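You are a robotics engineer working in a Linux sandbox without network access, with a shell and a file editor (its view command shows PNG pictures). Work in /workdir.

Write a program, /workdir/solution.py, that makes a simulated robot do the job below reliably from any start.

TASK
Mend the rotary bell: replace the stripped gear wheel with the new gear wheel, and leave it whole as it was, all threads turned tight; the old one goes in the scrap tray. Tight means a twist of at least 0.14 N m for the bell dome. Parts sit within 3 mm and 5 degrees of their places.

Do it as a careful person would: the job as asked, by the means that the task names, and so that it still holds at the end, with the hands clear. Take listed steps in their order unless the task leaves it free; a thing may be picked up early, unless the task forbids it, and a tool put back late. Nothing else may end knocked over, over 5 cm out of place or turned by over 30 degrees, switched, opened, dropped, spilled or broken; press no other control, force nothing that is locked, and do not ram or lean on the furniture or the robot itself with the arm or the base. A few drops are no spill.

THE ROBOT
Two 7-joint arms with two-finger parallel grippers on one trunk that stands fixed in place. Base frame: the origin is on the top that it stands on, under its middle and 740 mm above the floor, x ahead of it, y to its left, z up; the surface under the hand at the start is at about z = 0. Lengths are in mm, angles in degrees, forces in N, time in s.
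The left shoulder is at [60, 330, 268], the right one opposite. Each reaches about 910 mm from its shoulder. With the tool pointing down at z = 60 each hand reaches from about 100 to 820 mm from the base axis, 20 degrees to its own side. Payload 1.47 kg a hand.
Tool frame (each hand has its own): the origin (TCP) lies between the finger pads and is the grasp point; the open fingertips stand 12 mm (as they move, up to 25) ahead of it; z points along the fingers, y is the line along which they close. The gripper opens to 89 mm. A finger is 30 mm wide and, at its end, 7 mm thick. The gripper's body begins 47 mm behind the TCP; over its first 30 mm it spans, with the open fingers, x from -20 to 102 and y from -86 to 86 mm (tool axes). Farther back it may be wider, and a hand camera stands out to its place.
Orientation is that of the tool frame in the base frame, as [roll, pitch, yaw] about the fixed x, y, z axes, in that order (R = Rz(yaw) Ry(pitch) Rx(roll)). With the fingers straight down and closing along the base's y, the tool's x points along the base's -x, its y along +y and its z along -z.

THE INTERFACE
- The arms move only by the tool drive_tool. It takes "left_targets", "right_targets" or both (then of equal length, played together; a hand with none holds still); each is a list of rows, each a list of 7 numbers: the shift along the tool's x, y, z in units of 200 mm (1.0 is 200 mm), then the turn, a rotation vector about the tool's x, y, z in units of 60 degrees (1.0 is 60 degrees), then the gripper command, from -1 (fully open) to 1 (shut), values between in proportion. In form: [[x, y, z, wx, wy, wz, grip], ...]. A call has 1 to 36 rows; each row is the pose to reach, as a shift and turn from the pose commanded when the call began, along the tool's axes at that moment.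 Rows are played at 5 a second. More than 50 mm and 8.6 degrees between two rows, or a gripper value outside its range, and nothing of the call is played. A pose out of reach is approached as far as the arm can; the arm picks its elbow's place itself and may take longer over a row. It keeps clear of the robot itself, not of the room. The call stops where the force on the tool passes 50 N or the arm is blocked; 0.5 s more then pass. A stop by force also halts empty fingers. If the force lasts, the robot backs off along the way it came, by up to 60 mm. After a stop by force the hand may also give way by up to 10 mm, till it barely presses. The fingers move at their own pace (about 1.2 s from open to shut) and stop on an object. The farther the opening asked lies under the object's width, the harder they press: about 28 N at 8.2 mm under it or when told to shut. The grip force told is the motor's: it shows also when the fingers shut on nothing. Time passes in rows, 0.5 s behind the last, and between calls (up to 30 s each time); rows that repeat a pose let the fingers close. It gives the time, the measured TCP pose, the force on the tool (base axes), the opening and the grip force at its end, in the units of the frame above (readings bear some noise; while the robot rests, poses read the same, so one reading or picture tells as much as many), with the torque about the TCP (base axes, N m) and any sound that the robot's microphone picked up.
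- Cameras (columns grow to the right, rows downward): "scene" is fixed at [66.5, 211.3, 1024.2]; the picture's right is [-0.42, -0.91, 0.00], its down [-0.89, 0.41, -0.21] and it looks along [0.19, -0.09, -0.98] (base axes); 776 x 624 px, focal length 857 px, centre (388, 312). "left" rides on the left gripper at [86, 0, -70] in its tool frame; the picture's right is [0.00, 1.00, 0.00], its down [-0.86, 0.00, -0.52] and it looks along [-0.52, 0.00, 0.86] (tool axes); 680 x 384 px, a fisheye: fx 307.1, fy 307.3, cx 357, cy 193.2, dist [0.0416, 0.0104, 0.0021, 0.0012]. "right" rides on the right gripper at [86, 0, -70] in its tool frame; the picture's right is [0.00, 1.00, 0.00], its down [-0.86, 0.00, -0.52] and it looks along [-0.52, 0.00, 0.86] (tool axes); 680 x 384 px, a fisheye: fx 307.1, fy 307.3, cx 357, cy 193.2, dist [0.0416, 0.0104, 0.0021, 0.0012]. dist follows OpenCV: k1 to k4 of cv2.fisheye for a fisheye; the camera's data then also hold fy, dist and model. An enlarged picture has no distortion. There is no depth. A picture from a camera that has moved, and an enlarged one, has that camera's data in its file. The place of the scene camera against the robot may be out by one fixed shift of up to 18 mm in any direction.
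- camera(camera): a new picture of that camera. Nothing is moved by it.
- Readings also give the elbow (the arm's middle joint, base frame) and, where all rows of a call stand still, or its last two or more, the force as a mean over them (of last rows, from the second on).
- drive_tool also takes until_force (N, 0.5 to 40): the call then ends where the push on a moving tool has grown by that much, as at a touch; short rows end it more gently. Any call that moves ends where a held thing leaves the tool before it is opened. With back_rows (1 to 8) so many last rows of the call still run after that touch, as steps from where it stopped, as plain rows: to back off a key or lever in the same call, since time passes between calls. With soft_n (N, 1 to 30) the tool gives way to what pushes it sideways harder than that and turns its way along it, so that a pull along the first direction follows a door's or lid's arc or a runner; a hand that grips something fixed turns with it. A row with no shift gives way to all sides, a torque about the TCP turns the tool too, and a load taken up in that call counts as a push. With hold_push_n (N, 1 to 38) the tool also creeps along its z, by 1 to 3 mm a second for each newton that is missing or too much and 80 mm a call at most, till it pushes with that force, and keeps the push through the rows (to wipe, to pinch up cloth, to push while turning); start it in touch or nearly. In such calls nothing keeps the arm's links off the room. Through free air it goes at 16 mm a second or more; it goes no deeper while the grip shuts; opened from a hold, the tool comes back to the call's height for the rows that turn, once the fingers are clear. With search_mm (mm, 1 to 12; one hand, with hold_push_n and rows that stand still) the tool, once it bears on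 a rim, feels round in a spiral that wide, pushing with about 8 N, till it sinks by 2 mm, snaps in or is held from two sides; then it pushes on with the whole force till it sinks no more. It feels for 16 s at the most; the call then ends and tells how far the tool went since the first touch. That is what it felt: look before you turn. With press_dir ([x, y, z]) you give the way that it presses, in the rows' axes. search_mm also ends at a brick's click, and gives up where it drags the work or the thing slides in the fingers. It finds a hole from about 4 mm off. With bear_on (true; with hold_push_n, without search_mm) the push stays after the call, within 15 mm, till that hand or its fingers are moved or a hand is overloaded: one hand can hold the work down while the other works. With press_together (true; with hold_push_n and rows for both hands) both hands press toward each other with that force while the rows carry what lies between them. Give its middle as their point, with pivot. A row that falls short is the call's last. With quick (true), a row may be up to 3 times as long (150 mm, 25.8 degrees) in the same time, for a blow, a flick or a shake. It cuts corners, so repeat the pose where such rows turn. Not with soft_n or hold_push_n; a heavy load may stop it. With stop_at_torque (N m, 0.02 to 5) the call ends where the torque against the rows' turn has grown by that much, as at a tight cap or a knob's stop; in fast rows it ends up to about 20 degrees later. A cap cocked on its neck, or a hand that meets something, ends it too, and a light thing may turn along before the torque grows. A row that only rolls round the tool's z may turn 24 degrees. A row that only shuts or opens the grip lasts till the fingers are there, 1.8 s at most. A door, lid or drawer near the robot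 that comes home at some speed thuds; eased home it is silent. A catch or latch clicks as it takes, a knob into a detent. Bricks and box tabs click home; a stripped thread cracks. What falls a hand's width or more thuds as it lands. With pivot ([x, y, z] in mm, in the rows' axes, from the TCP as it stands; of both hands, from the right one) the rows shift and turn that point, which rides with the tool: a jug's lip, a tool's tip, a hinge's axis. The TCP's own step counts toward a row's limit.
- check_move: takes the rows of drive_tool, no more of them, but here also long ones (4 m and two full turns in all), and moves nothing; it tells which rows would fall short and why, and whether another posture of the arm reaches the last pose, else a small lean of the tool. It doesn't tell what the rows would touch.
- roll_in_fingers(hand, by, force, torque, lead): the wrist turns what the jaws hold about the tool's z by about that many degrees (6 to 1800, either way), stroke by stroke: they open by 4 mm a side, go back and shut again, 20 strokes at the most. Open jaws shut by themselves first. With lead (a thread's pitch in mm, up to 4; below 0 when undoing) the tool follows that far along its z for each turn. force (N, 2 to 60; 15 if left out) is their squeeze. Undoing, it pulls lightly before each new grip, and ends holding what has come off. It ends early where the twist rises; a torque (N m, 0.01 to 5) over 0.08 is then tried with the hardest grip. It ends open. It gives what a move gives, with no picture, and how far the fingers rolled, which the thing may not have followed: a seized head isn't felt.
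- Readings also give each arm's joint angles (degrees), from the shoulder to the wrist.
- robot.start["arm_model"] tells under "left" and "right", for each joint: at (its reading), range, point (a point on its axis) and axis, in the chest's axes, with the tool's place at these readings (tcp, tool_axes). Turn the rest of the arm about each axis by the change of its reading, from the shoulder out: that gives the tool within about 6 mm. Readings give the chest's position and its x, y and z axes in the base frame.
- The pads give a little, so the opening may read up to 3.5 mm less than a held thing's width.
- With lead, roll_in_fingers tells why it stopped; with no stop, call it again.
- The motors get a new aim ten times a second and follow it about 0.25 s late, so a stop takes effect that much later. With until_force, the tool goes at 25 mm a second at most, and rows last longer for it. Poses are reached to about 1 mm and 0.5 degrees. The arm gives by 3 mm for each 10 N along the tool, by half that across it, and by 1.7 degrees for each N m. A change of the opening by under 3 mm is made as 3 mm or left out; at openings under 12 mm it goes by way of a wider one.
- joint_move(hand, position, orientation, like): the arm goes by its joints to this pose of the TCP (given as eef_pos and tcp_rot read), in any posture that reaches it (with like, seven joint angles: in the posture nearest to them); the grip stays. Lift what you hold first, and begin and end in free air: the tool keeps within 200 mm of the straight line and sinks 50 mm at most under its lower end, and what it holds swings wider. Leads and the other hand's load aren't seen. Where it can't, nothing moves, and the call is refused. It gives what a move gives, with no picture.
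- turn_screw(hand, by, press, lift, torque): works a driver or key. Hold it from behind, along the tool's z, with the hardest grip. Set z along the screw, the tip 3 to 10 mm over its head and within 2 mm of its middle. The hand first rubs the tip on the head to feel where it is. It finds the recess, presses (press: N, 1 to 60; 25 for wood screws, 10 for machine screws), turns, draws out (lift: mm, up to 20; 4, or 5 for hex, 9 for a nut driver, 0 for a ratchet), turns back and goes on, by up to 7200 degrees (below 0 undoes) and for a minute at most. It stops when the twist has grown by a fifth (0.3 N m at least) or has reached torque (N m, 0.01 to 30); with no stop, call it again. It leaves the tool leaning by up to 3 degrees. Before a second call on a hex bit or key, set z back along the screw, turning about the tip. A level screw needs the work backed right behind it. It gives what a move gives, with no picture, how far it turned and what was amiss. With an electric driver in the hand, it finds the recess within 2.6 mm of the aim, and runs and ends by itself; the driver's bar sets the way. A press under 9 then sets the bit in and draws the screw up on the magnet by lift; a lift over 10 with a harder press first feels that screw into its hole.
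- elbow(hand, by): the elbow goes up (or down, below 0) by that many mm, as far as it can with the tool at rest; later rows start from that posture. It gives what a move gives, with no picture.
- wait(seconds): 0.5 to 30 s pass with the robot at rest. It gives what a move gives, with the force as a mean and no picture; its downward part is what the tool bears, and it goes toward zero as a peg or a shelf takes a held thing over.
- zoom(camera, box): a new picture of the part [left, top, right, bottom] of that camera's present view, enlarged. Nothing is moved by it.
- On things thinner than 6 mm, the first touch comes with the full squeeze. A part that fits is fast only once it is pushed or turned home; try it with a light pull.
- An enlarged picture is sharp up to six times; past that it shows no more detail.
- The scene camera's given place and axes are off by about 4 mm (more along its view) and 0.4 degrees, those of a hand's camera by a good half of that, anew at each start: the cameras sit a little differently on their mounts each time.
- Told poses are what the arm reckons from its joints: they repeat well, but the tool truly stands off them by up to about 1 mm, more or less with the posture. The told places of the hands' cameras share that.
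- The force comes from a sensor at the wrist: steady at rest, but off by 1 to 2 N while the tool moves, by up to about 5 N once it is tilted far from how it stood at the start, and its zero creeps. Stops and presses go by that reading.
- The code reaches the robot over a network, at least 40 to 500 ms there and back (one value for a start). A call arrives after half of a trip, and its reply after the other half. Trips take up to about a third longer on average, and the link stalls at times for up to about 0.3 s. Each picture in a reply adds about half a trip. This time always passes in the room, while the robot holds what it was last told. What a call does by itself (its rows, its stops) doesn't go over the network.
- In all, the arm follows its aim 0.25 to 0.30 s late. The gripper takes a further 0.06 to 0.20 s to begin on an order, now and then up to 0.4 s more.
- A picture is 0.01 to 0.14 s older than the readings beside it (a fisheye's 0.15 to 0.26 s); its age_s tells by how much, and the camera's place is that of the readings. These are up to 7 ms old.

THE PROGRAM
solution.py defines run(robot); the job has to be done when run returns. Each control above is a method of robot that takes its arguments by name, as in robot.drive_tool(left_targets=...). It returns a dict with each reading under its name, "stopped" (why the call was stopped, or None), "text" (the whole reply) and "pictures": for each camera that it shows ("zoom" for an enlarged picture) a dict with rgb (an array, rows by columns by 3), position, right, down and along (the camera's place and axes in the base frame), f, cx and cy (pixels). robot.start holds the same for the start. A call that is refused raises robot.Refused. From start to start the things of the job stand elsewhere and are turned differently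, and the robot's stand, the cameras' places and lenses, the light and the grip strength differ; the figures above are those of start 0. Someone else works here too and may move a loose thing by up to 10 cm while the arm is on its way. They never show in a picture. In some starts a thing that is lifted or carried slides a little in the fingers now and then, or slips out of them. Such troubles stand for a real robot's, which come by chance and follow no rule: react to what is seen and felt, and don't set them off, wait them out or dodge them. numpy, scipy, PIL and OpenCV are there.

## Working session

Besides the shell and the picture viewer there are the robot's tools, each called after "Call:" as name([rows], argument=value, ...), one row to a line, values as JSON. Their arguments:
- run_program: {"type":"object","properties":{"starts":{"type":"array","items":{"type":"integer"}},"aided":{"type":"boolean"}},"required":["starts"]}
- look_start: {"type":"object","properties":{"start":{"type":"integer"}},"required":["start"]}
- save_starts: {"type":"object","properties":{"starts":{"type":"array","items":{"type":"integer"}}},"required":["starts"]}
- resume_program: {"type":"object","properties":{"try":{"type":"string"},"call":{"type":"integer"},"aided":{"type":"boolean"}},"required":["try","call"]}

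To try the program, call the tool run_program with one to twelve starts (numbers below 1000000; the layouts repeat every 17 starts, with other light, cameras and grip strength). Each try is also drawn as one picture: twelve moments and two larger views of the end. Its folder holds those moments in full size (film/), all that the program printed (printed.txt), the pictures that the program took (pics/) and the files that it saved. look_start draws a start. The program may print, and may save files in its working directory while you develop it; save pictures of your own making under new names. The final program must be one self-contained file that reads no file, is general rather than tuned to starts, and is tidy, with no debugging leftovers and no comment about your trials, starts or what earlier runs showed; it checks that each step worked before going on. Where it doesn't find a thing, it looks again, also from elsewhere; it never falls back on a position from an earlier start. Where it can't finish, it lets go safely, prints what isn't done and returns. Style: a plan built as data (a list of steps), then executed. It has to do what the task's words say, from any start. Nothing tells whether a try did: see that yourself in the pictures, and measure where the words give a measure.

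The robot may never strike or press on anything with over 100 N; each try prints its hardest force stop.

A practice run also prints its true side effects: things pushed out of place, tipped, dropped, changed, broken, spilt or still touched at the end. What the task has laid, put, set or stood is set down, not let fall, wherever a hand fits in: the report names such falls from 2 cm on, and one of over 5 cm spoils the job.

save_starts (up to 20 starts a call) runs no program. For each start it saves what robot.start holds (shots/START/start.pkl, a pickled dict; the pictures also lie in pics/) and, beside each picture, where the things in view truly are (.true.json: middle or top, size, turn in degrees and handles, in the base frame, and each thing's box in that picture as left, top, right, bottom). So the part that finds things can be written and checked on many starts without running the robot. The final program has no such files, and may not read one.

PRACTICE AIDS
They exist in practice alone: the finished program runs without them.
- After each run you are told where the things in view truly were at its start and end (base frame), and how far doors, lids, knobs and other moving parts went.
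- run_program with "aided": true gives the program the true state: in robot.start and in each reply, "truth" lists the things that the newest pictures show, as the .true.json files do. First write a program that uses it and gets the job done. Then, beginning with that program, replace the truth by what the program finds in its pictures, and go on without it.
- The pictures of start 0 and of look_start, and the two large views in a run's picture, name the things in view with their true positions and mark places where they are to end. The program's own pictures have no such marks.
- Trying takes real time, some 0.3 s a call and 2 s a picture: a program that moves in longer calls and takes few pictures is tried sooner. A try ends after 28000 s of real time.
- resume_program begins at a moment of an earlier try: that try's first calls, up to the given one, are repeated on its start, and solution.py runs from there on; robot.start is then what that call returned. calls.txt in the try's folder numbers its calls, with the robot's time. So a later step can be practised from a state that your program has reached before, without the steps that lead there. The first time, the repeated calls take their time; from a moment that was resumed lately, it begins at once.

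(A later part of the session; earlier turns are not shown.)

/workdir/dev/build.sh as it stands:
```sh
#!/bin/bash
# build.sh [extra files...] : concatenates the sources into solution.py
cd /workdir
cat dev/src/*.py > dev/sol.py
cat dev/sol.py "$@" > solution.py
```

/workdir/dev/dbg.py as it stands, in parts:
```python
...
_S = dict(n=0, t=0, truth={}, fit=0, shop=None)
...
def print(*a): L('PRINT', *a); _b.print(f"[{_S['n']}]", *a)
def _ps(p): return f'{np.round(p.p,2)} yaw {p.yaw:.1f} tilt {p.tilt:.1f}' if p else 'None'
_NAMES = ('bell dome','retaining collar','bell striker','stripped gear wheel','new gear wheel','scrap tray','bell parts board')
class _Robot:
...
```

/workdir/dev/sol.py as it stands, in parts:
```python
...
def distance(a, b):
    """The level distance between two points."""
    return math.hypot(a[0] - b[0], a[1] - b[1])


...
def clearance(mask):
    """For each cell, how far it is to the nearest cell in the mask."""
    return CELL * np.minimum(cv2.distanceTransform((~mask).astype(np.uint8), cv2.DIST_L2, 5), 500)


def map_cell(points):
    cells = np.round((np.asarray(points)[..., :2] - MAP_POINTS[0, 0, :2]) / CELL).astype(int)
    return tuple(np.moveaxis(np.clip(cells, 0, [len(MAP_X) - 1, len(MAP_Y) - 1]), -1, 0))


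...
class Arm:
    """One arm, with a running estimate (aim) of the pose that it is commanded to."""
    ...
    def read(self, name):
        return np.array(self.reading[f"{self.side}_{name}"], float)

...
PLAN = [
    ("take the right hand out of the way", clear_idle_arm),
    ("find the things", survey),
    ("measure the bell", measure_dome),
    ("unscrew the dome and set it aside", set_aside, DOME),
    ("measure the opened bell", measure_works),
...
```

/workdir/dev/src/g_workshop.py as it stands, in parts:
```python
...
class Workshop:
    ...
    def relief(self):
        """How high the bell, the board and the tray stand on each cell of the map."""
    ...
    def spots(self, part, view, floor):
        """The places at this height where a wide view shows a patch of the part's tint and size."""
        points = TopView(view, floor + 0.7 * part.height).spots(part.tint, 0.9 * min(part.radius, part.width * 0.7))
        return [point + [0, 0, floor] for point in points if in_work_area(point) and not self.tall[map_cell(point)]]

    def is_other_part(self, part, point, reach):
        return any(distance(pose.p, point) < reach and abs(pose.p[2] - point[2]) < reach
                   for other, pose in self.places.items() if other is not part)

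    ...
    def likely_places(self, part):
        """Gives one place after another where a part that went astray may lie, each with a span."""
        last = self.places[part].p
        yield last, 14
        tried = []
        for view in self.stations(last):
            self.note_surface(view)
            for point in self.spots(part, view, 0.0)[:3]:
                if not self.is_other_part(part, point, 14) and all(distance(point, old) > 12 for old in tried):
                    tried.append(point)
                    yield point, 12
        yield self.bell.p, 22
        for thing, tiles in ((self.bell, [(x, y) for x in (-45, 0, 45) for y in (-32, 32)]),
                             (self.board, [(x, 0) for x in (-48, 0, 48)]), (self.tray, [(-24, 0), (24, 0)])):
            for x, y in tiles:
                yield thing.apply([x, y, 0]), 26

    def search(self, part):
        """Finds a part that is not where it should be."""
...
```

```bash
cd /workdir/dev; python3 - <<'E'
p='src/g_workshop.py'; s=open(p).read()
s=s.replace('''            for point in self.spots(part, view, 0.0)[:3]:
                if not self.is_other_part(part, point, 14) and all(distance(point, old) > 12 for old in tried):
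''','''            to_bell = clearance(self.relief() > 40)
            for point in self.spots(part, view, 0.0)[:5]:
                behind_bell = to_bell[map_cell(point + (view.camera.p - point) * 35 / view.camera.p[2])] < 6
                if not (behind_bell or self.is_other_part(part, point, 14)
                        or any(distance(point, old) < 12 for old in tried)):
''')
open(p,'w').write(s)
E
cat > x_inject.py <<'E'

_inject = dict(rng=None, steps=set(), armed=False)
_attempt_logged = attempt
def attempt(shop, words, *a):
    _inject['armed'] = words in _inject['steps']
    return _attempt_logged(shop, words, *a)
_follow = Arm.follow
class _Slipper:
    def __init__(s, robot): s.r = robot
    def drive_tool(s, left_targets, **kw):
        rng = _inject['rng']; k = int(rng.integers(0, len(left_targets) - 1)); jaw = left_targets[-1][6]
        rows = [list(r) for r in left_targets[:k + 4]]
        for r in rows[k:]: r[6] = max(-1, 1 - 2 * (_S['shop'].held.width + 14) / 89)
        s.r.drive_tool(left_targets=rows + [rows[-1]] * 2)
        L('INJECTED', _S['shop'].held.name)
        out = dict(s.r.drive_tool(left_targets=[[0, 0, 0, 0, 0, 0, jaw]])); out['stopped'] = 'the held thing left the tool'
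        return out
def _follow2(arm, path, loaded=False, **options):
    shop = _S['shop']
    if (_inject['armed'] and shop and shop.held and arm.held_width and not loaded and not options and len(path) > 2
            and np.linalg.norm(path[-1].p - arm.aim.p) > 25 and path[-1].p[2] > 100 and _inject['rng'].random() < 0.5):
        _inject['armed'] = False; real = arm.robot; arm.robot = _Slipper(real)
        try: return _follow(arm, path)
        finally: arm.robot = real
    return _follow(arm, path, loaded, **options)
Arm.follow = _follow2
_run_plain = _run
def _run(robot):
    rng = _inject['rng'] = np.random.default_rng(int(robot.start['pictures']['left']['rgb'].sum()) % 100000)
    steps = [w for w, a, *_ in PLAN if a in (set_aside, put_on, scrap)]
    _inject['steps'] = set(rng.choice(steps, 4, replace=False))
    _run_plain(robot)
TRIES = 3
E
./build.sh dev/dbg.py dev/x_inject.py; cat > rec.sh <<'E'
#!/bin/bash
# rec.sh RUN : recovery summary
python3 - "$1" <<'P'
import sys,re
L=open(f'/workdir/runs/{sys.argv[1]}/log.txt').read().split('\n')
N={'bell dome':'bell dome','retaining collar':'retaining collar','striker':'bell striker','stripped gear wheel':'stripped gear wheel','new gear wheel':'new gear wheel'}
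T={}
for l in L:
    m=re.search(r'TRUTH (.*?) (\[.*)',l)
    if m: T[m[1]]=m[2].replace('.0','')
    l2=re.sub(r' t=[\d.]+\]',']',re.sub(' +',' ',l))
    m=re.search(r'FIT inspect (.*?) (\[.*?\]) (\d+) -> .*? (tilt .*)',l2)
    if m: print(l2.split()[0],' insp',m[2],m[3],m[4],'| true',T.get(N[m[1]]))
    elif re.search('INJECTED|PRINT|Error',l2): print(l2[:150])
P
E
chmod +x rec.sh
```

```text
(no output)
```

Call:
run_program(starts=[0,1,2], aided=true)

```text
start 0: the program ran to its end; ended at 895 s after 584 calls; force stops 0; side effects: none; picture: runs/030_start0/film.png
truly, at the start (base frame, mm): new gear wheel middle [189.0, 12.0, 6.0], turned -35.0 degrees; bell dome middle [318.0, 120.0, 74.0], turned -90.0 degrees; bell scrap top [278.0, -78.0, 4.0], turned 83.0 degrees; bell parts board middle [388.0, 290.0, 10.0], turned -90.0 degrees; bell leaflet middle [584.0, 202.0, 133.0], turned -100.0 degrees; scrap tray middle [278.0, -78.0, 13.0], turned 83.0 degrees; thumb lever middle [296.0, 136.0, 56.0], turned to -0.0 degrees (shut 0.0, open 24.0); blue plug middle [387.0, -188.0, 6.0], turned 90.0 degrees; blue plug middle [387.0, -252.0, 6.0], turned 90.0 degrees; blue lead middle [288.0, -220.0, 3.0]; black plug middle [387.0, -298.0, 6.0], turned 90.0 degrees; pedal ball race middle [328.0, 650.0, 23.0], turned -90.0 degrees; black lead middle [288.0, -330.0, 3.0]; black plug middle [387.0, -362.0, 6.0], turned 90.0 degrees; pedal ball race middle [265.0, 643.0, 23.0], turned -90.0 degrees
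truly, at the end (base frame, mm): new gear wheel middle [318.0, 106.0, 61.0], turned -35.0 degrees; bell striker middle [318.0, 120.0, 64.0], turned -90.0 degrees; retaining collar middle [318.0, 120.0, 75.0], turned 68.0 degrees; bell dome middle [318.0, 120.0, 76.0], turned 63.0 degrees; stripped gear wheel middle [278.0, -81.0, 10.0], turned -165.0 degrees; bell scrap top [278.0, -78.0, 4.0], turned 83.0 degrees; thumb lever middle [296.0, 136.0, 56.0], turned to -0.0 degrees (shut 0.0, open 24.0); bell parts board middle [389.0, 289.0, 10.0], turned -90.0 degrees; scrap tray middle [278.0, -78.0, 13.0], turned 83.0 degrees; bell leaflet middle [584.0, 202.0, 133.0], turned -100.0 degrees; blue plug middle [387.0, -188.0, 6.0], turned 90.0 degrees; blue lead middle [288.0, -220.0, 3.0]; white plug middle [387.0, -407.0, 6.0], turned 90.0 degrees; black lead middle [288.0, -330.0, 3.0]; black plug middle [387.0, -362.0, 6.0], turned 90.0 degrees; blue plug middle [387.0, -252.0, 6.0], turned 90.0 degrees
truly, parts that move: thumb lever turns from 0 (shut) to 24 (open) degrees: -0 at the start, -0 to -0 on the way, -0 at the end
[118] put the collar on its peg: the part slipped out of the fingers
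[313] put the collar back: the part slipped out of the fingers
[495] start the dome on its thread: the bell dome is not seen on the thread of the post
[522] start the dome on its thread: the part slipped out of the fingers
[584] start the dome on its thread: the bell dome is not seen on the thread of the post
[584] Not done: start the dome on its thread; turn the dome tight; take the hand clear
calls 584 t 894.5

start 1: the program ran to its end; ended at 1436 s after 548 calls; force stops 0; side effects: bell old was dropped, not set down; picture: runs/030_start1/film.png
truly, at the start (base frame, mm): new gear wheel middle [408.0, 33.0, 6.0], turned -35.0 degrees; bell dome middle [318.0, 170.0, 74.0], turned -90.0 degrees; bell scrap top [207.0, 149.0, 4.0], turned 43.0 degrees; thumb lever middle [296.0, 186.0, 56.0], turned to -0.0 degrees (shut 0.0, open 24.0); blue plug middle [387.0, -138.0, 6.0], turned 90.0 degrees; scrap tray middle [207.0, 149.0, 13.0], turned 43.0 degrees; blue lead middle [288.0, -170.0, 3.0]; bell parts board middle [388.0, 340.0, 10.0], turned -90.0 degrees; blue plug middle [387.0, -202.0, 6.0], turned 90.0 degrees; bell leaflet middle [605.0, 295.0, 133.0], turned -90.0 degrees; black plug middle [387.0, -248.0, 6.0], turned 90.0 degrees
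truly, at the end (base frame, mm): new gear wheel middle [408.0, 33.0, 6.0], turned -35.0 degrees; bell striker middle [388.0, 383.0, 19.0], turned -90.0 degrees; retaining collar middle [389.0, 329.0, 14.0], turned -91.0 degrees; bell dome middle [300.0, 0.0, 14.0], turned -141.0 degrees; stripped gear wheel middle [175.0, 155.0, 10.0], turned -111.0 degrees; bell scrap top [207.0, 149.0, 4.0], turned 43.0 degrees; thumb lever middle [296.0, 186.0, 56.0], turned to -0.0 degrees (shut 0.0, open 24.0); scrap tray middle [207.0, 149.0, 13.0], turned 43.0 degrees; bell parts board middle [388.0, 339.0, 10.0], turned -90.0 degrees; bell leaflet middle [605.0, 295.0, 133.0], turned -90.0 degrees; blue plug middle [387.0, -138.0, 6.0], turned 90.0 degrees; blue lead middle [288.0, -170.0, 3.0]; white plug middle [387.0, -357.0, 6.0], turned 90.0 degrees; blue plug middle [387.0, -202.0, 6.0], turned 90.0 degrees; black lead middle [288.0, -280.0, 3.0]; black plug middle [387.0, -312.0, 6.0], turned 90.0 degrees
truly, parts that move: thumb lever turns from 0 (shut) to 24 (open) degrees: -0 at the start, -0 to -0 on the way, -0 at the end
[140] put the striker on its peg: the part slipped out of the fingers
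[204] put the stripped gear wheel in the scrap tray: the part slipped out of the fingers
[377] put the stripped gear wheel in the scrap tray: the stripped gear wheel is nowhere to be seen
[548] put the stripped gear wheel in the scrap tray: the stripped gear wheel is nowhere to be seen
[548] Not done: put the stripped gear wheel in the scrap tray; fit the new gear wheel; put the striker back; put the collar back; snap the collar home; start the dome on its thread; turn the dome tight; take the hand clear
calls 548 t 1435.1

start 2: the program ran to its end; ended at 436 s after 254 calls; force stops 0; side effects: none; picture: runs/030_start2/film.png
truly, at the start (base frame, mm): new gear wheel middle [184.0, 115.0, 6.0], turned -156.0 degrees; bell dome middle [318.0, 170.0, 74.0], turned -90.0 degrees; bell scrap top [205.0, 33.0, 4.0], turned 166.0 degrees; thumb lever middle [296.0, 186.0, 56.0], turned to -0.0 degrees (shut 0.0, open 24.0); pedal ball race middle [328.0, 700.0, 23.0], turned -90.0 degrees; bell parts board middle [388.0, 340.0, 10.0], turned -90.0 degrees; pedal ball race middle [265.0, 693.0, 23.0], turned -90.0 degrees; blue plug middle [387.0, -138.0, 6.0], turned 90.0 degrees; scrap tray middle [205.0, 33.0, 13.0], turned 166.0 degrees; bell leaflet middle [577.0, 280.0, 133.0], turned -81.0 degrees; pedal reflector middle [328.0, 770.0, 40.0], turned -90.0 degrees; blue lead middle [288.0, -170.0, 3.0]; blue plug middle [387.0, -202.0, 6.0], turned 90.0 degrees; pedal parts board middle [293.0, 755.0, 13.0], turned -90.0 degrees; pedal reflector middle [328.0, 820.0, 40.0], turned 90.0 degrees; end plate middle [263.0, 785.0, 24.0], turned -90.0 degrees
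truly, at the end (base frame, mm): new gear wheel middle [184.0, 115.0, 6.0], turned -156.0 degrees; bell striker middle [318.0, 170.0, 64.0], turned -90.0 degrees; retaining collar middle [296.0, 253.0, 4.0], turned -117.0 degrees; bell dome middle [420.0, 40.0, 14.0], turned 102.0 degrees; stripped gear wheel middle [318.0, 156.0, 61.0], turned -90.0 degrees; bell scrap top [205.0, 33.0, 4.0], turned 166.0 degrees; thumb lever middle [296.0, 186.0, 56.0], turned to -0.0 degrees (shut 0.0, open 24.0); bell parts board middle [388.0, 340.0, 10.0], turned -90.0 degrees; scrap tray middle [205.0, 33.0, 13.0], turned 166.0 degrees; bell leaflet middle [577.0, 280.0, 133.0], turned -81.0 degrees; white plug middle [387.0, -357.0, 6.0], turned 90.0 degrees; black lead middle [288.0, -280.0, 3.0]; black plug middle [387.0, -312.0, 6.0], turned 90.0 degrees; blue plug middle [387.0, -138.0, 6.0], turned 90.0 degrees; black plug middle [387.0, -248.0, 6.0], turned 90.0 degrees; blue lead middle [288.0, -170.0, 3.0]
truly, parts that move: thumb lever turns from 0 (shut) to 24 (open) degrees: -0 at the start, -0 to -0 on the way, -0 at the end
[69] unscrew the dome and set it aside: the part slipped out of the fingers
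[194] put the collar on its peg: the part slipped out of the fingers
[228] put the collar on its peg: the fingers did not close on the retaining collar
[253] put the collar on its peg: the fingers did not close on the retaining collar
[254] Not done: put the collar on its peg; put the striker on its peg; measure the gear's pin; put the stripped gear wheel in the scrap tray; fit the new gear wheel; put the striker back; put the collar back; snap the collar home; start the dome on its thread; turn the dome tight; take the hand clear
calls 254 t 435.8
```

```bash
cd /workdir; ls; wc -l dev/src/*; cat dev/rec.sh dev/lg.sh dev/build.sh
```

```text
dev
pics
runs
shots
solution.py
start0
   98 dev/src/a_geometry.py
  139 dev/src/b_shapes.py
  220 dev/src/c_vision.py
   94 dev/src/d_survey.py
  154 dev/src/e_arm.py
  127 dev/src/f_parts.py
  269 dev/src/g_workshop.py
  459 dev/src/h_actions.py
   43 dev/src/i_plan.py
 1603 total
#!/bin/bash
# rec.sh RUN : recovery summary
python3 - "$1" <<'P'
import sys,re
L=open(f'/workdir/runs/{sys.argv[1]}/log.txt').read().split('\n')
N={'bell dome':'bell dome','retaining collar':'retaining collar','striker':'bell striker','stripped gear wheel':'stripped gear wheel','new gear wheel':'new gear wheel'}
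T={}
for l in L:
    m=re.search(r'TRUTH (.*?) (\[.*)',l)
    if m: T[m[1]]=m[2].replace('.0','')
    l2=re.sub(r' t=[\d.]+\]',']',re.sub(' +',' ',l))
    m=re.search(r'FIT inspect (.*?) (\[.*?\]) (\d+) -> .*? (tilt .*)',l2)
    if m: print(l2.split()[0],' insp',m[2],m[3],m[4],'| true',T.get(N[m[1]]))
    elif re.search('INJECTED|PRINT|Error',l2): print(l2[:150])
P
#!/bin/bash
# lg.sh RUN FROM TO [WIDTH] [T] : compact log of calls FROM..TO (T keeps the truth)
awk -v a=$2 -v b=$3 '{ if (match($0,/^\[[0-9]+/)) n=substr($0,2,RLENGTH-1)+0; if (n>=a && n<=b) print }' /workdir/runs/$1/log.txt | if [ -n "$5" ]; then cat; else grep -v TRUTH; fi | sed -E 's/ t=[0-9.]+\]/]/; s/>move>drive/>mv/; s/set_down>//; s/rot \[[^]]*, ([-0-9.]+)\]/yaw \1/; s/close_view zoom/z/; s/ +/ /g; s/_outline//; s/\{.until_force.: /{uf /' | grep -v '>z$' | grep -v STATE | cut -c1-${4:-200}
#!/bin/bash
# build.sh [extra files...] : concatenates the sources into solution.py
cd /workdir
cat dev/src/*.py > dev/sol.py
cat dev/sol.py "$@" > solution.py
```

```bash
cd /workdir; cat dev/src/a_geometry.py dev/src/b_shapes.py dev/src/c_vision.py
```

```text
"""Mend the rotary bell: swap its stripped gear wheel for the new one.

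The left arm does the whole job and finds everything with its hand camera.
Lengths are in mm, angles in degrees, forces in N and twists in N m.
"""
import math
from contextlib import suppress
from dataclasses import dataclass
from functools import lru_cache
from heapq import nlargest
from itertools import chain, combinations
from operator import itemgetter
from typing import Callable

import cv2
import numpy as np
from scipy.ndimage import map_coordinates
from scipy.spatial.transform import Rotation


# ------------------------------------------------------------------ geometry

def turn(x=0.0, y=0.0, z=0.0):
    """The rotation matrix of a rotation vector."""
    return Rotation.from_rotvec([x, y, z], degrees=True).as_matrix()


def turn_vector(matrix):
    return Rotation.from_matrix(matrix).as_rotvec(degrees=True)


def wrap(angle, period=360.0):
    """The same angle, as near to zero as the period allows."""
    return (angle + period / 2) % period - period / 2


def heading(angle):
    """The level unit vector at this yaw."""
    return np.array([math.cos(math.radians(angle)), math.sin(math.radians(angle)), 0.0])


def distance(a, b):
    """The level distance between two points."""
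    return math.hypot(a[0] - b[0], a[1] - b[1])


class Pose:
    """A rigid frame: origin p and axes R."""

    def __init__(self, p=(0, 0, 0), R=None):
        self.p = np.array(p, float)
        self.R = np.eye(3) if R is None else np.array(R, float)

    def __matmul__(self, other):
        return Pose(self.apply(other.p), self.R @ other.R)

    def apply(self, points):
        return np.asarray(points, float) @ self.R.T + self.p

    def inverse(self):
        return Pose(-self.R.T @ self.p, self.R.T)

    def shifted(self, shift):
        return Pose(self.p + shift, self.R)

    def raised(self, rise):
        return self.shifted([0, 0, rise])

    def at_height(self, z):
        return self.raised(z - self.p[2])

    def spun(self, angle):
        return Pose(self.p, turn(z=angle) @ self.R)

    @property
    def yaw(self):
        return math.degrees(math.atan2(self.R[1, 0], self.R[0, 0]))

    @property
    def tilt(self):
        return math.degrees(math.acos(np.clip(self.R[2, 2], -1, 1)))


def upright(point, yaw=0.0):
    return Pose(point, turn(z=yaw))


def hand_pose(point, yaw, lean=0.0):
    """The tool pointing down; its camera stands out opposite to heading(yaw), and a lean raises the camera's side."""
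    return Pose(point, turn(z=yaw) @ np.diag([-1.0, 1.0, -1.0]) @ turn(y=lean))


def fingertip_lead(opening):
    """How far the fingertips stand ahead of the TCP at this opening."""
    return float(np.interp(opening, [0, 12, 20, 30, 40, 58, 70, 89],
                           [24.6, 25.3, 25.6, 25.1, 24.4, 21.7, 18.8, 12.3]))


# -------------------------------------------------------------------- shapes
# An outline gives the edges of a thing that an eye sees, as rows of
# [point, tangent] in the thing's own frame (origin in the middle of its foot).

def arc(radius, z, facing=0.0, span=180.0, count=32, centre=(0, 0)):
    angles = np.radians(facing + span * ((2 * np.arange(count) + 1) / count - 1))
    cos, sin, zero = np.cos(angles), np.sin(angles), np.zeros(count)
    return np.stack([centre[0] + radius * cos, centre[1] + radius * sin, zero + z,
                     -sin, cos, zero], axis=1)


def line(start, end, count):
    start, end = np.array(start, float), np.array(end, float)
    points = start + np.outer((np.arange(count) + 0.5) / count, end - start)
    return np.hstack([points, np.tile((end - start) / np.linalg.norm(end - start), (count, 1))])


def bearing(eye, centre=(0, 0)):
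    return math.degrees(math.atan2(eye[1] - centre[1], eye[0] - centre[0]))


def flanks(radius, low, high, eye, count=4, centre=(0, 0)):
    """The two contour lines of an upright cylinder."""
    side = math.degrees(math.acos(min(1.0, radius / max(distance(eye, centre), 1e-6))))
    feet = [np.array([*centre, 0]) + radius * heading(bearing(eye, centre) + s) for s in (side, -side)]
    return np.vstack([line(foot + [0, 0, low], foot + [0, 0, high], count) for foot in feet])


def slant(eye):
    """The angle between a thing's axis and the line to the eye."""
    return math.degrees(math.atan2(math.hypot(eye[0], eye[1]), eye[2]))


def dome_outline(eye):
    """The rim of the skirt and the contour of the half ellipsoid above it."""
    radii, middle = np.array([28.93, 28.93, 18.0]), np.array([0, 0, 10.2])
    ray = (eye - middle) / radii
    reach = np.linalg.norm(ray)
    across = heading(bearing(eye) + 90)
    up = np.cross(ray / reach, across)
    angles = np.radians(np.linspace(-8, 188, 90))[:, None]
    rim = np.cos(angles) * across + np.sin(angles) * up
    points = middle + radii * (ray / reach ** 2 + math.sqrt(1 - 1 / reach ** 2) * rim)
    tangents = radii * (np.cos(angles) * up - np.sin(angles) * across) / radii[0]
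    return np.vstack([np.hstack([points, tangents]), arc(radii[0], 0, bearing(eye), 68 if eye[2] > 0 else 180, 64)])


def collar_outline(eye):
    near = bearing(eye)
    edges = np.vstack([arc(6.0, 7.57, near + 180, 80, 28), arc(6.0, 0.2, near, 70, 26),
                       arc(3.42, 8.0, near, 110, 22), flanks(6.0, 0.8, 7.4, eye, 4 if slant(eye) < 50 else 12)])
    return edges if eye[2] > 4 else edges * [1, 1, -1, 1, 1, -1] + [0, 0, 8, 0, 0, 0]


def bar_edges(z):
    """The rim of the striker's bar at this height."""
    edges = []
    for side in (-1, 1):
        edges += [arc(5.35, z, 90 - 90 * side, 90, 12, (17.05 * side, 0)), arc(7.95, z, 90 * side, 42, 8)]
        edges += [line([6.5 * end, 5.35 * side, z], [17 * end, 5.35 * side, z], 8) for end in (-1, 1)]
    return np.vstack(edges)


BAR_TOP, BAR_UNDERSIDE = bar_edges(15.45), bar_edges(11.6)


def striker_outline(eye):
    """Its bar lies along x, with a washer on each end, and stands on a long pinion."""
    near = bearing(eye)
    if slant(eye) < 50:
        edges = [arc(3.0, 15.3, near, 80, 10)]
        for side in (-1, 1):
            centre = (17.05 * side, 0)
            edges += [arc(5.3, 17.0, centre=centre), arc(2.14, 17.0, count=14, centre=centre),
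                      arc(7.95, 15.3, 90 * side, 42, 10)]
        return np.vstack(edges)
    face, back = (BAR_TOP, BAR_UNDERSIDE) if eye[2] > 13.5 else (BAR_UNDERSIDE, BAR_TOP)
    edges = [face, back[back[:, 1] * eye[1] > 0], flanks(4.45, 0.5, 8 if eye[2] > 13.5 else 11, eye, 8)]
    return np.vstack(edges + [arc(4.15, 0, near, 70, 10) if slant(eye) < 105 else arc(2.8, 0, count=20)])


TOOTH_PITCH = 360 / 26


def gear_teeth(z):
    edges = []
    for angle in np.arange(26) * TOOTH_PITCH:
        out, across, level = heading(angle), heading(angle + 90), np.array([0, 0, z])
        edges += [arc(10.37, z, angle, count=1), arc(8.89, z, angle + TOOTH_PITCH / 2, count=1)]
        edges += [line(level + 9.0 * out + 0.71 * side * across, level + 10.0 * out + 0.47 * side * across, 1)
                  for side in (-1, 1)]
    return np.vstack(edges)


GEAR_TOP, GEAR_UNDERSIDE = gear_teeth(11.0), gear_teeth(5.1)


def gear_outline(eye):
    """The toothed wheel, its bore and, seen from the side, the small pinion that it stands on."""
    face, back, end = (GEAR_TOP, GEAR_UNDERSIDE, 11.0) if eye[2] > 8 else (GEAR_UNDERSIDE, GEAR_TOP, 0.0)
    edges = [face, back[back[:, :3] @ heading(bearing(eye)) > 7.5], arc(2.27, end, count=24)]
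    if 50 < slant(eye) < 130:
        edges += [flanks(10.1, 5.3, 10.8, eye, 16), flanks(5.2, 0.2, 3, eye, 8), arc(5.0, 0, bearing(eye), 60, 24)]
    return np.vstack(edges)


def peg_outline(eye, height, centre=(0, 0)):
    return np.vstack([arc(1.52, height, count=16, centre=centre), arc(2.2, 0, bearing(eye, centre), 70, 8, centre),
                      flanks(2.2, 0.3, height - 0.8, eye, round(height), centre)])


BOARD_TOP = 10.0
PEGS = {"low peg": (-51.3, 3.2), "middle peg": (-9.7, 5.2), "tall peg": (44.6, 10.2)}


def board_outline(eye):
    """The top face, with its length along x, and the pegs on it (place along x, height)."""
    edges = []
    for side in (-1, 1):
        edges += [line([-66, 29.8 * side, BOARD_TOP], [66, 29.8 * side, BOARD_TOP], 40),
                  line([69.9 * side, -26, BOARD_TOP], [69.9 * side, 26, BOARD_TOP], 24)]
    for along, height in PEGS.values():
        edges.append(peg_outline(eye, height, (along, 0)) + [0, 0, BOARD_TOP, 0, 0, 0])
    return np.vstack(edges)


POST_TOP = 84.8


def base_outline(eye):
    """The opened bell, with x toward the gear's pin: rim, lever rivet and tip of the post."""
    return np.vstack([arc(25.96, 57.76, 66, 140, 60), arc(24.55, 57.76, 66, 140, 40),
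                      arc(2.07, 57.7, count=30, centre=(-9.2, -10.05)), arc(1.54, POST_TOP, count=16)])


def base_and_collar_outline(eye):
    return np.vstack([base_outline(eye), collar_outline(eye - [0, 0, 71]) + [0, 0, 71, 0, 0, 0]])


# -------------------------------------------------------------------- vision

CAMERA_MOUNT = Pose([85.8, 0, -70.7], turn(y=-31.13) @ turn(z=90))


class View:
    """A picture of the hand camera and the pose it was taken from."""

    def __init__(self, picture, correction, opening):
        axes = np.array([picture["right"], picture["down"], picture["along"]], float).T
        self.told = Pose(picture["position"], Rotation.from_matrix(axes).as_matrix())
        self.tool = self.told @ CAMERA_MOUNT.inverse()
        self.camera = self.told @ correction
        self.opening = opening
        self.focal = np.array([picture["f"], picture.get("fy", picture["f"])], float)
        self.centre = np.array([picture["cx"], picture["cy"]], float) - 0.5
        self.distortion = picture["dist"] if picture.get("model") == "fisheye" else None
        self.rgb = np.asarray(picture["rgb"], np.float32)
        smooth = cv2.GaussianBlur(np.log(self.rgb + 20), (0, 0), 1.5)
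        dv, du = np.gradient(smooth, axis=(0, 1))
        self.tensor = np.stack([(du * du).sum(2), 2 * (du * dv).sum(2), (dv * dv).sum(2)], axis=-1)
        self.grain = max(float(np.median(np.sqrt(self.tensor[..., 0] + self.tensor[..., 2]))), 1e-3)
        self.maps = {}

    def project(self, points, camera=None):
        camera = camera or self.camera
        local = (points - camera.p) @ camera.R
        plane = local[..., :2] / np.maximum(local[..., 2:], 1e-3)
        if self.distortion is not None:
            radius = np.linalg.norm(plane, axis=-1, keepdims=True) + 1e-9
            angle = np.arctan(radius)
            plane = plane * angle * np.polyval([*self.distortion[::-1], 1], angle ** 2) / radius
        return plane * self.focal + self.centre

    def scale(self, point):
        """Pixels to the millimetre at this point."""
        return self.focal[0] / np.linalg.norm(point - self.camera.p)

    def sees(self, points):
        """Which points lie in the picture and are not behind a finger."""
        pixels = self.project(points)
        inside = ((pixels > 4) & (pixels < np.array(self.rgb.shape[1::-1]) - 5)).all(axis=-1)
        x, y, z = np.moveaxis(self.tool.inverse().apply(points) - CAMERA_MOUNT.p, -1, 0)
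        enters = (CAMERA_MOUNT.p[0] - 16) / np.maximum(-x, 1e-3)
        leaves = np.minimum((fingertip_lead(self.opening) + 1.5 - CAMERA_MOUNT.p[2]) / np.maximum(z, 1e-3), 1)
        return inside & ((enters > leaves) | (np.abs(y) * leaves < self.opening / 2 - 0.2))

    def edges(self, outline, pose):
        """The outline's points in sight (thing's frame) and their normals in the picture."""
        edges = outline(pose.inverse().apply(self.camera.p))
        edges = edges[self.sees(pose.apply(edges[:, :3]))]
        along = (self.project(pose.apply(edges[:, :3] + 0.1 * edges[:, 3:]))
                 - self.project(pose.apply(edges[:, :3])))
        along /= np.linalg.norm(along, axis=1, keepdims=True) + 1e-9
        return edges[:, :3], along[:, ::-1] * [1, -1]

    def evidence(self, tensor, nu, nv):
        """The contrast across this normal, and from 0 to 1 how much it looks like such an edge."""
        uu, uv, vv = np.moveaxis(tensor, -1, 0)
        across = np.sqrt(np.maximum(uu * nu * nu + uv * nu * nv + vv * nv * nv, 0))
        along = np.sqrt(np.maximum(uu * nv * nv - uv * nu * nv + vv * nu * nu, 0))
        excess = np.maximum(across - 1.5 * along, 0)
        return across, excess / (excess + 1.5 * self.grain)

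    def edge_maps(self, blur):
        """The evidence for edges in twelve directions, blurred by so many pixels."""
        if blur not in self.maps:
            maps = np.stack([cv2.GaussianBlur(self.evidence(self.tensor, math.cos(a), math.sin(a))[1], (0, 0), blur)
                             for a in np.radians(np.arange(12) * 15.0)])
            maps[:, [0, -1], :] = maps[:, :, [0, -1]] = 0
            self.maps[blur] = maps
        return self.maps[blur]

    def nearest_edges(self, pixels, normals, reach):
        """For each pixel, the offset along its normal to the likeliest edge, and that edge's weight."""
        offsets = np.arange(-math.ceil(reach) - 1, math.ceil(reach) + 1.5)
        samples = pixels[:, None] + offsets[None, :, None] * normals[:, None]
        tensor = np.stack([map_coordinates(self.tensor[..., k], [samples[..., 1], samples[..., 0]],
                                           order=1, mode="nearest") for k in range(3)], axis=-1)
        across, weight = self.evidence(tensor, normals[:, :1], normals[:, 1:])
        before, here, after = across[:, :-2], across[:, 1:-1], across[:, 2:]
        weight = weight[:, 1:-1] * ((here >= before) & (here > after))
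        offset = offsets[1:-1] + 0.5 * (before - after) / np.minimum(before - 2 * here + after, -1e-9)
        best = np.arange(len(pixels)), np.argmax(weight / (1 + np.minimum(offset / reach, 9) ** 2), axis=1)
        return np.clip(offset[best], -reach - 1, reach + 1), weight[best]


@dataclass
class Fit:
    pose: Pose
    score: float
    camera_change: Pose


def grid(*spans, step):
    """All shifts within these half-widths along x, y and z."""
    axes = [np.arange(-round(span / step), round(span / step) + 1) * step for span in spans]
    return np.stack(np.meshgrid(*axes), axis=-1).reshape(-1, 3)


def edge_scores(view, outline, pose, shifts, step):
    """How well the outline lies on edges of a close view at each shift of this pose."""
    points, normals = view.edges(outline, pose)
    if len(points) < 12:
        return np.zeros(len(shifts))
    maps = view.edge_maps(max(1.0, round(step * view.scale(pose.p)) / 2))
    bins = np.round(np.degrees(np.arctan2(normals[:, 1], normals[:, 0])) / 15).astype(int) % 12
    local = (np.float32(view.camera.inverse().apply(pose.apply(points)).T)[:, None]
             + np.float32((shifts @ view.camera.R).T)[:, :, None])
    u, v = (np.clip(local[k] / local[2] * float(view.focal[k]) + float(view.centre[k] + 0.5),
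                    0, maps.shape[2 - k] - 1).astype(np.int32) for k in (0, 1))
    return maps[bins, v, u].mean(axis=1)


def best_shift(pose, shifts, scores):
    return scores.max(), pose.shifted(shifts[scores.argmax()])


def scan(view, outline, poses, shifts, step):
    """For each pose, its outline's score at the best shift, and the pose so shifted."""
    return [best_shift(pose, shifts, edge_scores(view, outline, pose, shifts, step)) for pose in poses]


def match(view, outline, poses, spans, spread, step=0.5, axes=np.eye(3), expected=None):
    """The best fit of an outline within these spans of any of the poses."""
    found = nlargest(4, scan(view, outline, poses, grid(*spans, step=step) @ axes.T, step), key=itemgetter(0))
    fits = [refine([view], outline, pose, spread, axes, expected=expected) for _, pose in found]
    return max(fits, key=lambda fit: fit.score)


def refine(views, outline, pose, spread, axes=np.eye(3), expected=None,
           camera_spread=(0,) * 6, camera_shift=(0, 0, 0), reaches=(0.8, 0.5, 0.35, 0.25, 0.25)):
    """Pulls an outline onto the edges in the views.

    spread tells how far the pose may lie from the expected one in shift and
    turn along the axes; camera_spread does so for the camera on its mount.
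    """
    spread = np.array([*spread, *camera_spread], float)
    free = np.flatnonzero(spread)
    origin = expected or pose
    state = np.array([*(axes.T @ (pose.p - origin.p)), *(axes.T @ turn_vector(pose.R @ origin.R.T)),
                      *camera_shift, 0, 0, 0])

    def unpack(x):
        return (Pose(origin.p + axes @ x[:3], turn(*(axes @ x[3:6])) @ origin.R),
                Pose(x[6:9], turn(*x[9:])))

    def misfit(x):
        moved, change = unpack(x)
        return np.concatenate([
            ((view.project(moved.apply(points), view.camera @ change) - targets) * normals).sum(axis=1) / scale
            for view, scale, points, normals, targets in matches])

    for reach in reaches:
        pose, change = unpack(state)
        matches, weights = [], []
        for view in views:
            points, normals = view.edges(outline, pose)
            pixels, scale = view.project(pose.apply(points), view.camera @ change), view.scale(pose.p)
            offsets, weight = view.nearest_edges(pixels, normals, max(reach * scale, 2.0))
            matches.append((view, scale, points, normals, pixels + offsets[:, None] * normals))
            weights.append(weight)
        weights = np.concatenate(weights)
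        if len(weights) < 12:
            return Fit(pose, 0.0, change)
        errors = misfit(state)
        slopes = np.stack([(misfit(state + 0.01 * np.eye(12)[k]) - errors) / 0.01 for k in free], axis=1)
        for _ in range(4):
            trust = 6000 * len(views) / len(weights) * weights / (1 + (3 * errors / reach) ** 2)
            step = -np.linalg.solve((slopes.T * trust) @ slopes + np.diag(spread[free] ** -2),
                                    slopes.T @ (trust * errors) + state[free] * spread[free] ** -2)
            state[free] += step
            errors = errors + slopes @ step
    tolerance = max(0.15, 1.2 / views[0].scale(pose.p))
    pose, change = unpack(state)
    return Fit(pose, float(np.mean(weights * np.exp(-0.5 * (errors / tolerance) ** 2))), change)


def triangulate(views, points):
    """The place nearest to the rays from each view's camera through its point."""
    rays = [(point - view.camera.p) / np.linalg.norm(point - view.camera.p) for view, point in zip(views, points)]
    across = [np.eye(3) - np.outer(ray, ray) for ray in rays]
    return np.linalg.solve(sum(across), sum(plane @ point for plane, point in zip(across, points)))


def match_in_views(views, outline, poses, span):
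    """The best fit that the views agree on within this span of any of the poses, at their height or another."""
    shifts, jointly, singly = grid(span, span, 0, step=0.8), [], []
    for pose in poses:
        scores = np.array([edge_scores(view, outline, pose, shifts, 0.8) for view in views])
        jointly.append(best_shift(pose, shifts, scores.sum(axis=0)))
        singly.append((scores.max(axis=1).sum(), pose, pose.p + shifts[scores.argmax(axis=1)]))
    starts = [pose for _, pose in nlargest(3, jointly, key=itemgetter(0))]
    for _, pose, points in nlargest(2, singly, key=itemgetter(0)):
        starts += [Pose(triangulate(pair, chosen), pose.R)
                   for pair, chosen in zip(combinations(views, 2), combinations(points, 2))]
    spread = (3, 3, 3, 8, 8, 8)
    fits = [refine(views, outline, start, spread, reaches=(1.5, 1.0, 0.6, 0.4)) for start in starts]
    return refine(views, outline, max(fits, key=lambda fit: fit.score).pose, spread)


def calibrate(views, outline, guess):
    """Finds a round thing and the camera's unknown place on its mount from views at several yaws."""
    depths = np.arange(-18, 18.1, 1.5)
    scans = []
    for view in views:
        ray = (guess.p - view.camera.p) / (guess.p - view.camera.p)[2]
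        scans.append(scan(view, outline, [guess.shifted(ray * depth) for depth in depths],
                          grid(16, 16, 0, step=0.6), 0.6))
    fits = []
    for index in np.argsort([-sum(score for score, _ in level) for level in zip(*scans)])[:4]:
        slopes = np.vstack([np.hstack([np.eye(3)[:, :2], -view.camera.R]) for view in views])
        seen = np.concatenate([found[index][1].p - guess.p for found in scans])
        answer = np.linalg.lstsq(slopes, seen, rcond=None)[0]
        fits.append(refine(views, outline, guess.shifted([*answer[:2], 0]), (9, 9, 0, 0, 0, 0),
                           camera_spread=(2.5, 2.5, 4, 0.05, 0.05, 0.05), camera_shift=answer[2:],
                           reaches=(1.5, 1.0, 0.6, 0.4, 0.3)))
    return max(fits, key=lambda fit: fit.score)
```

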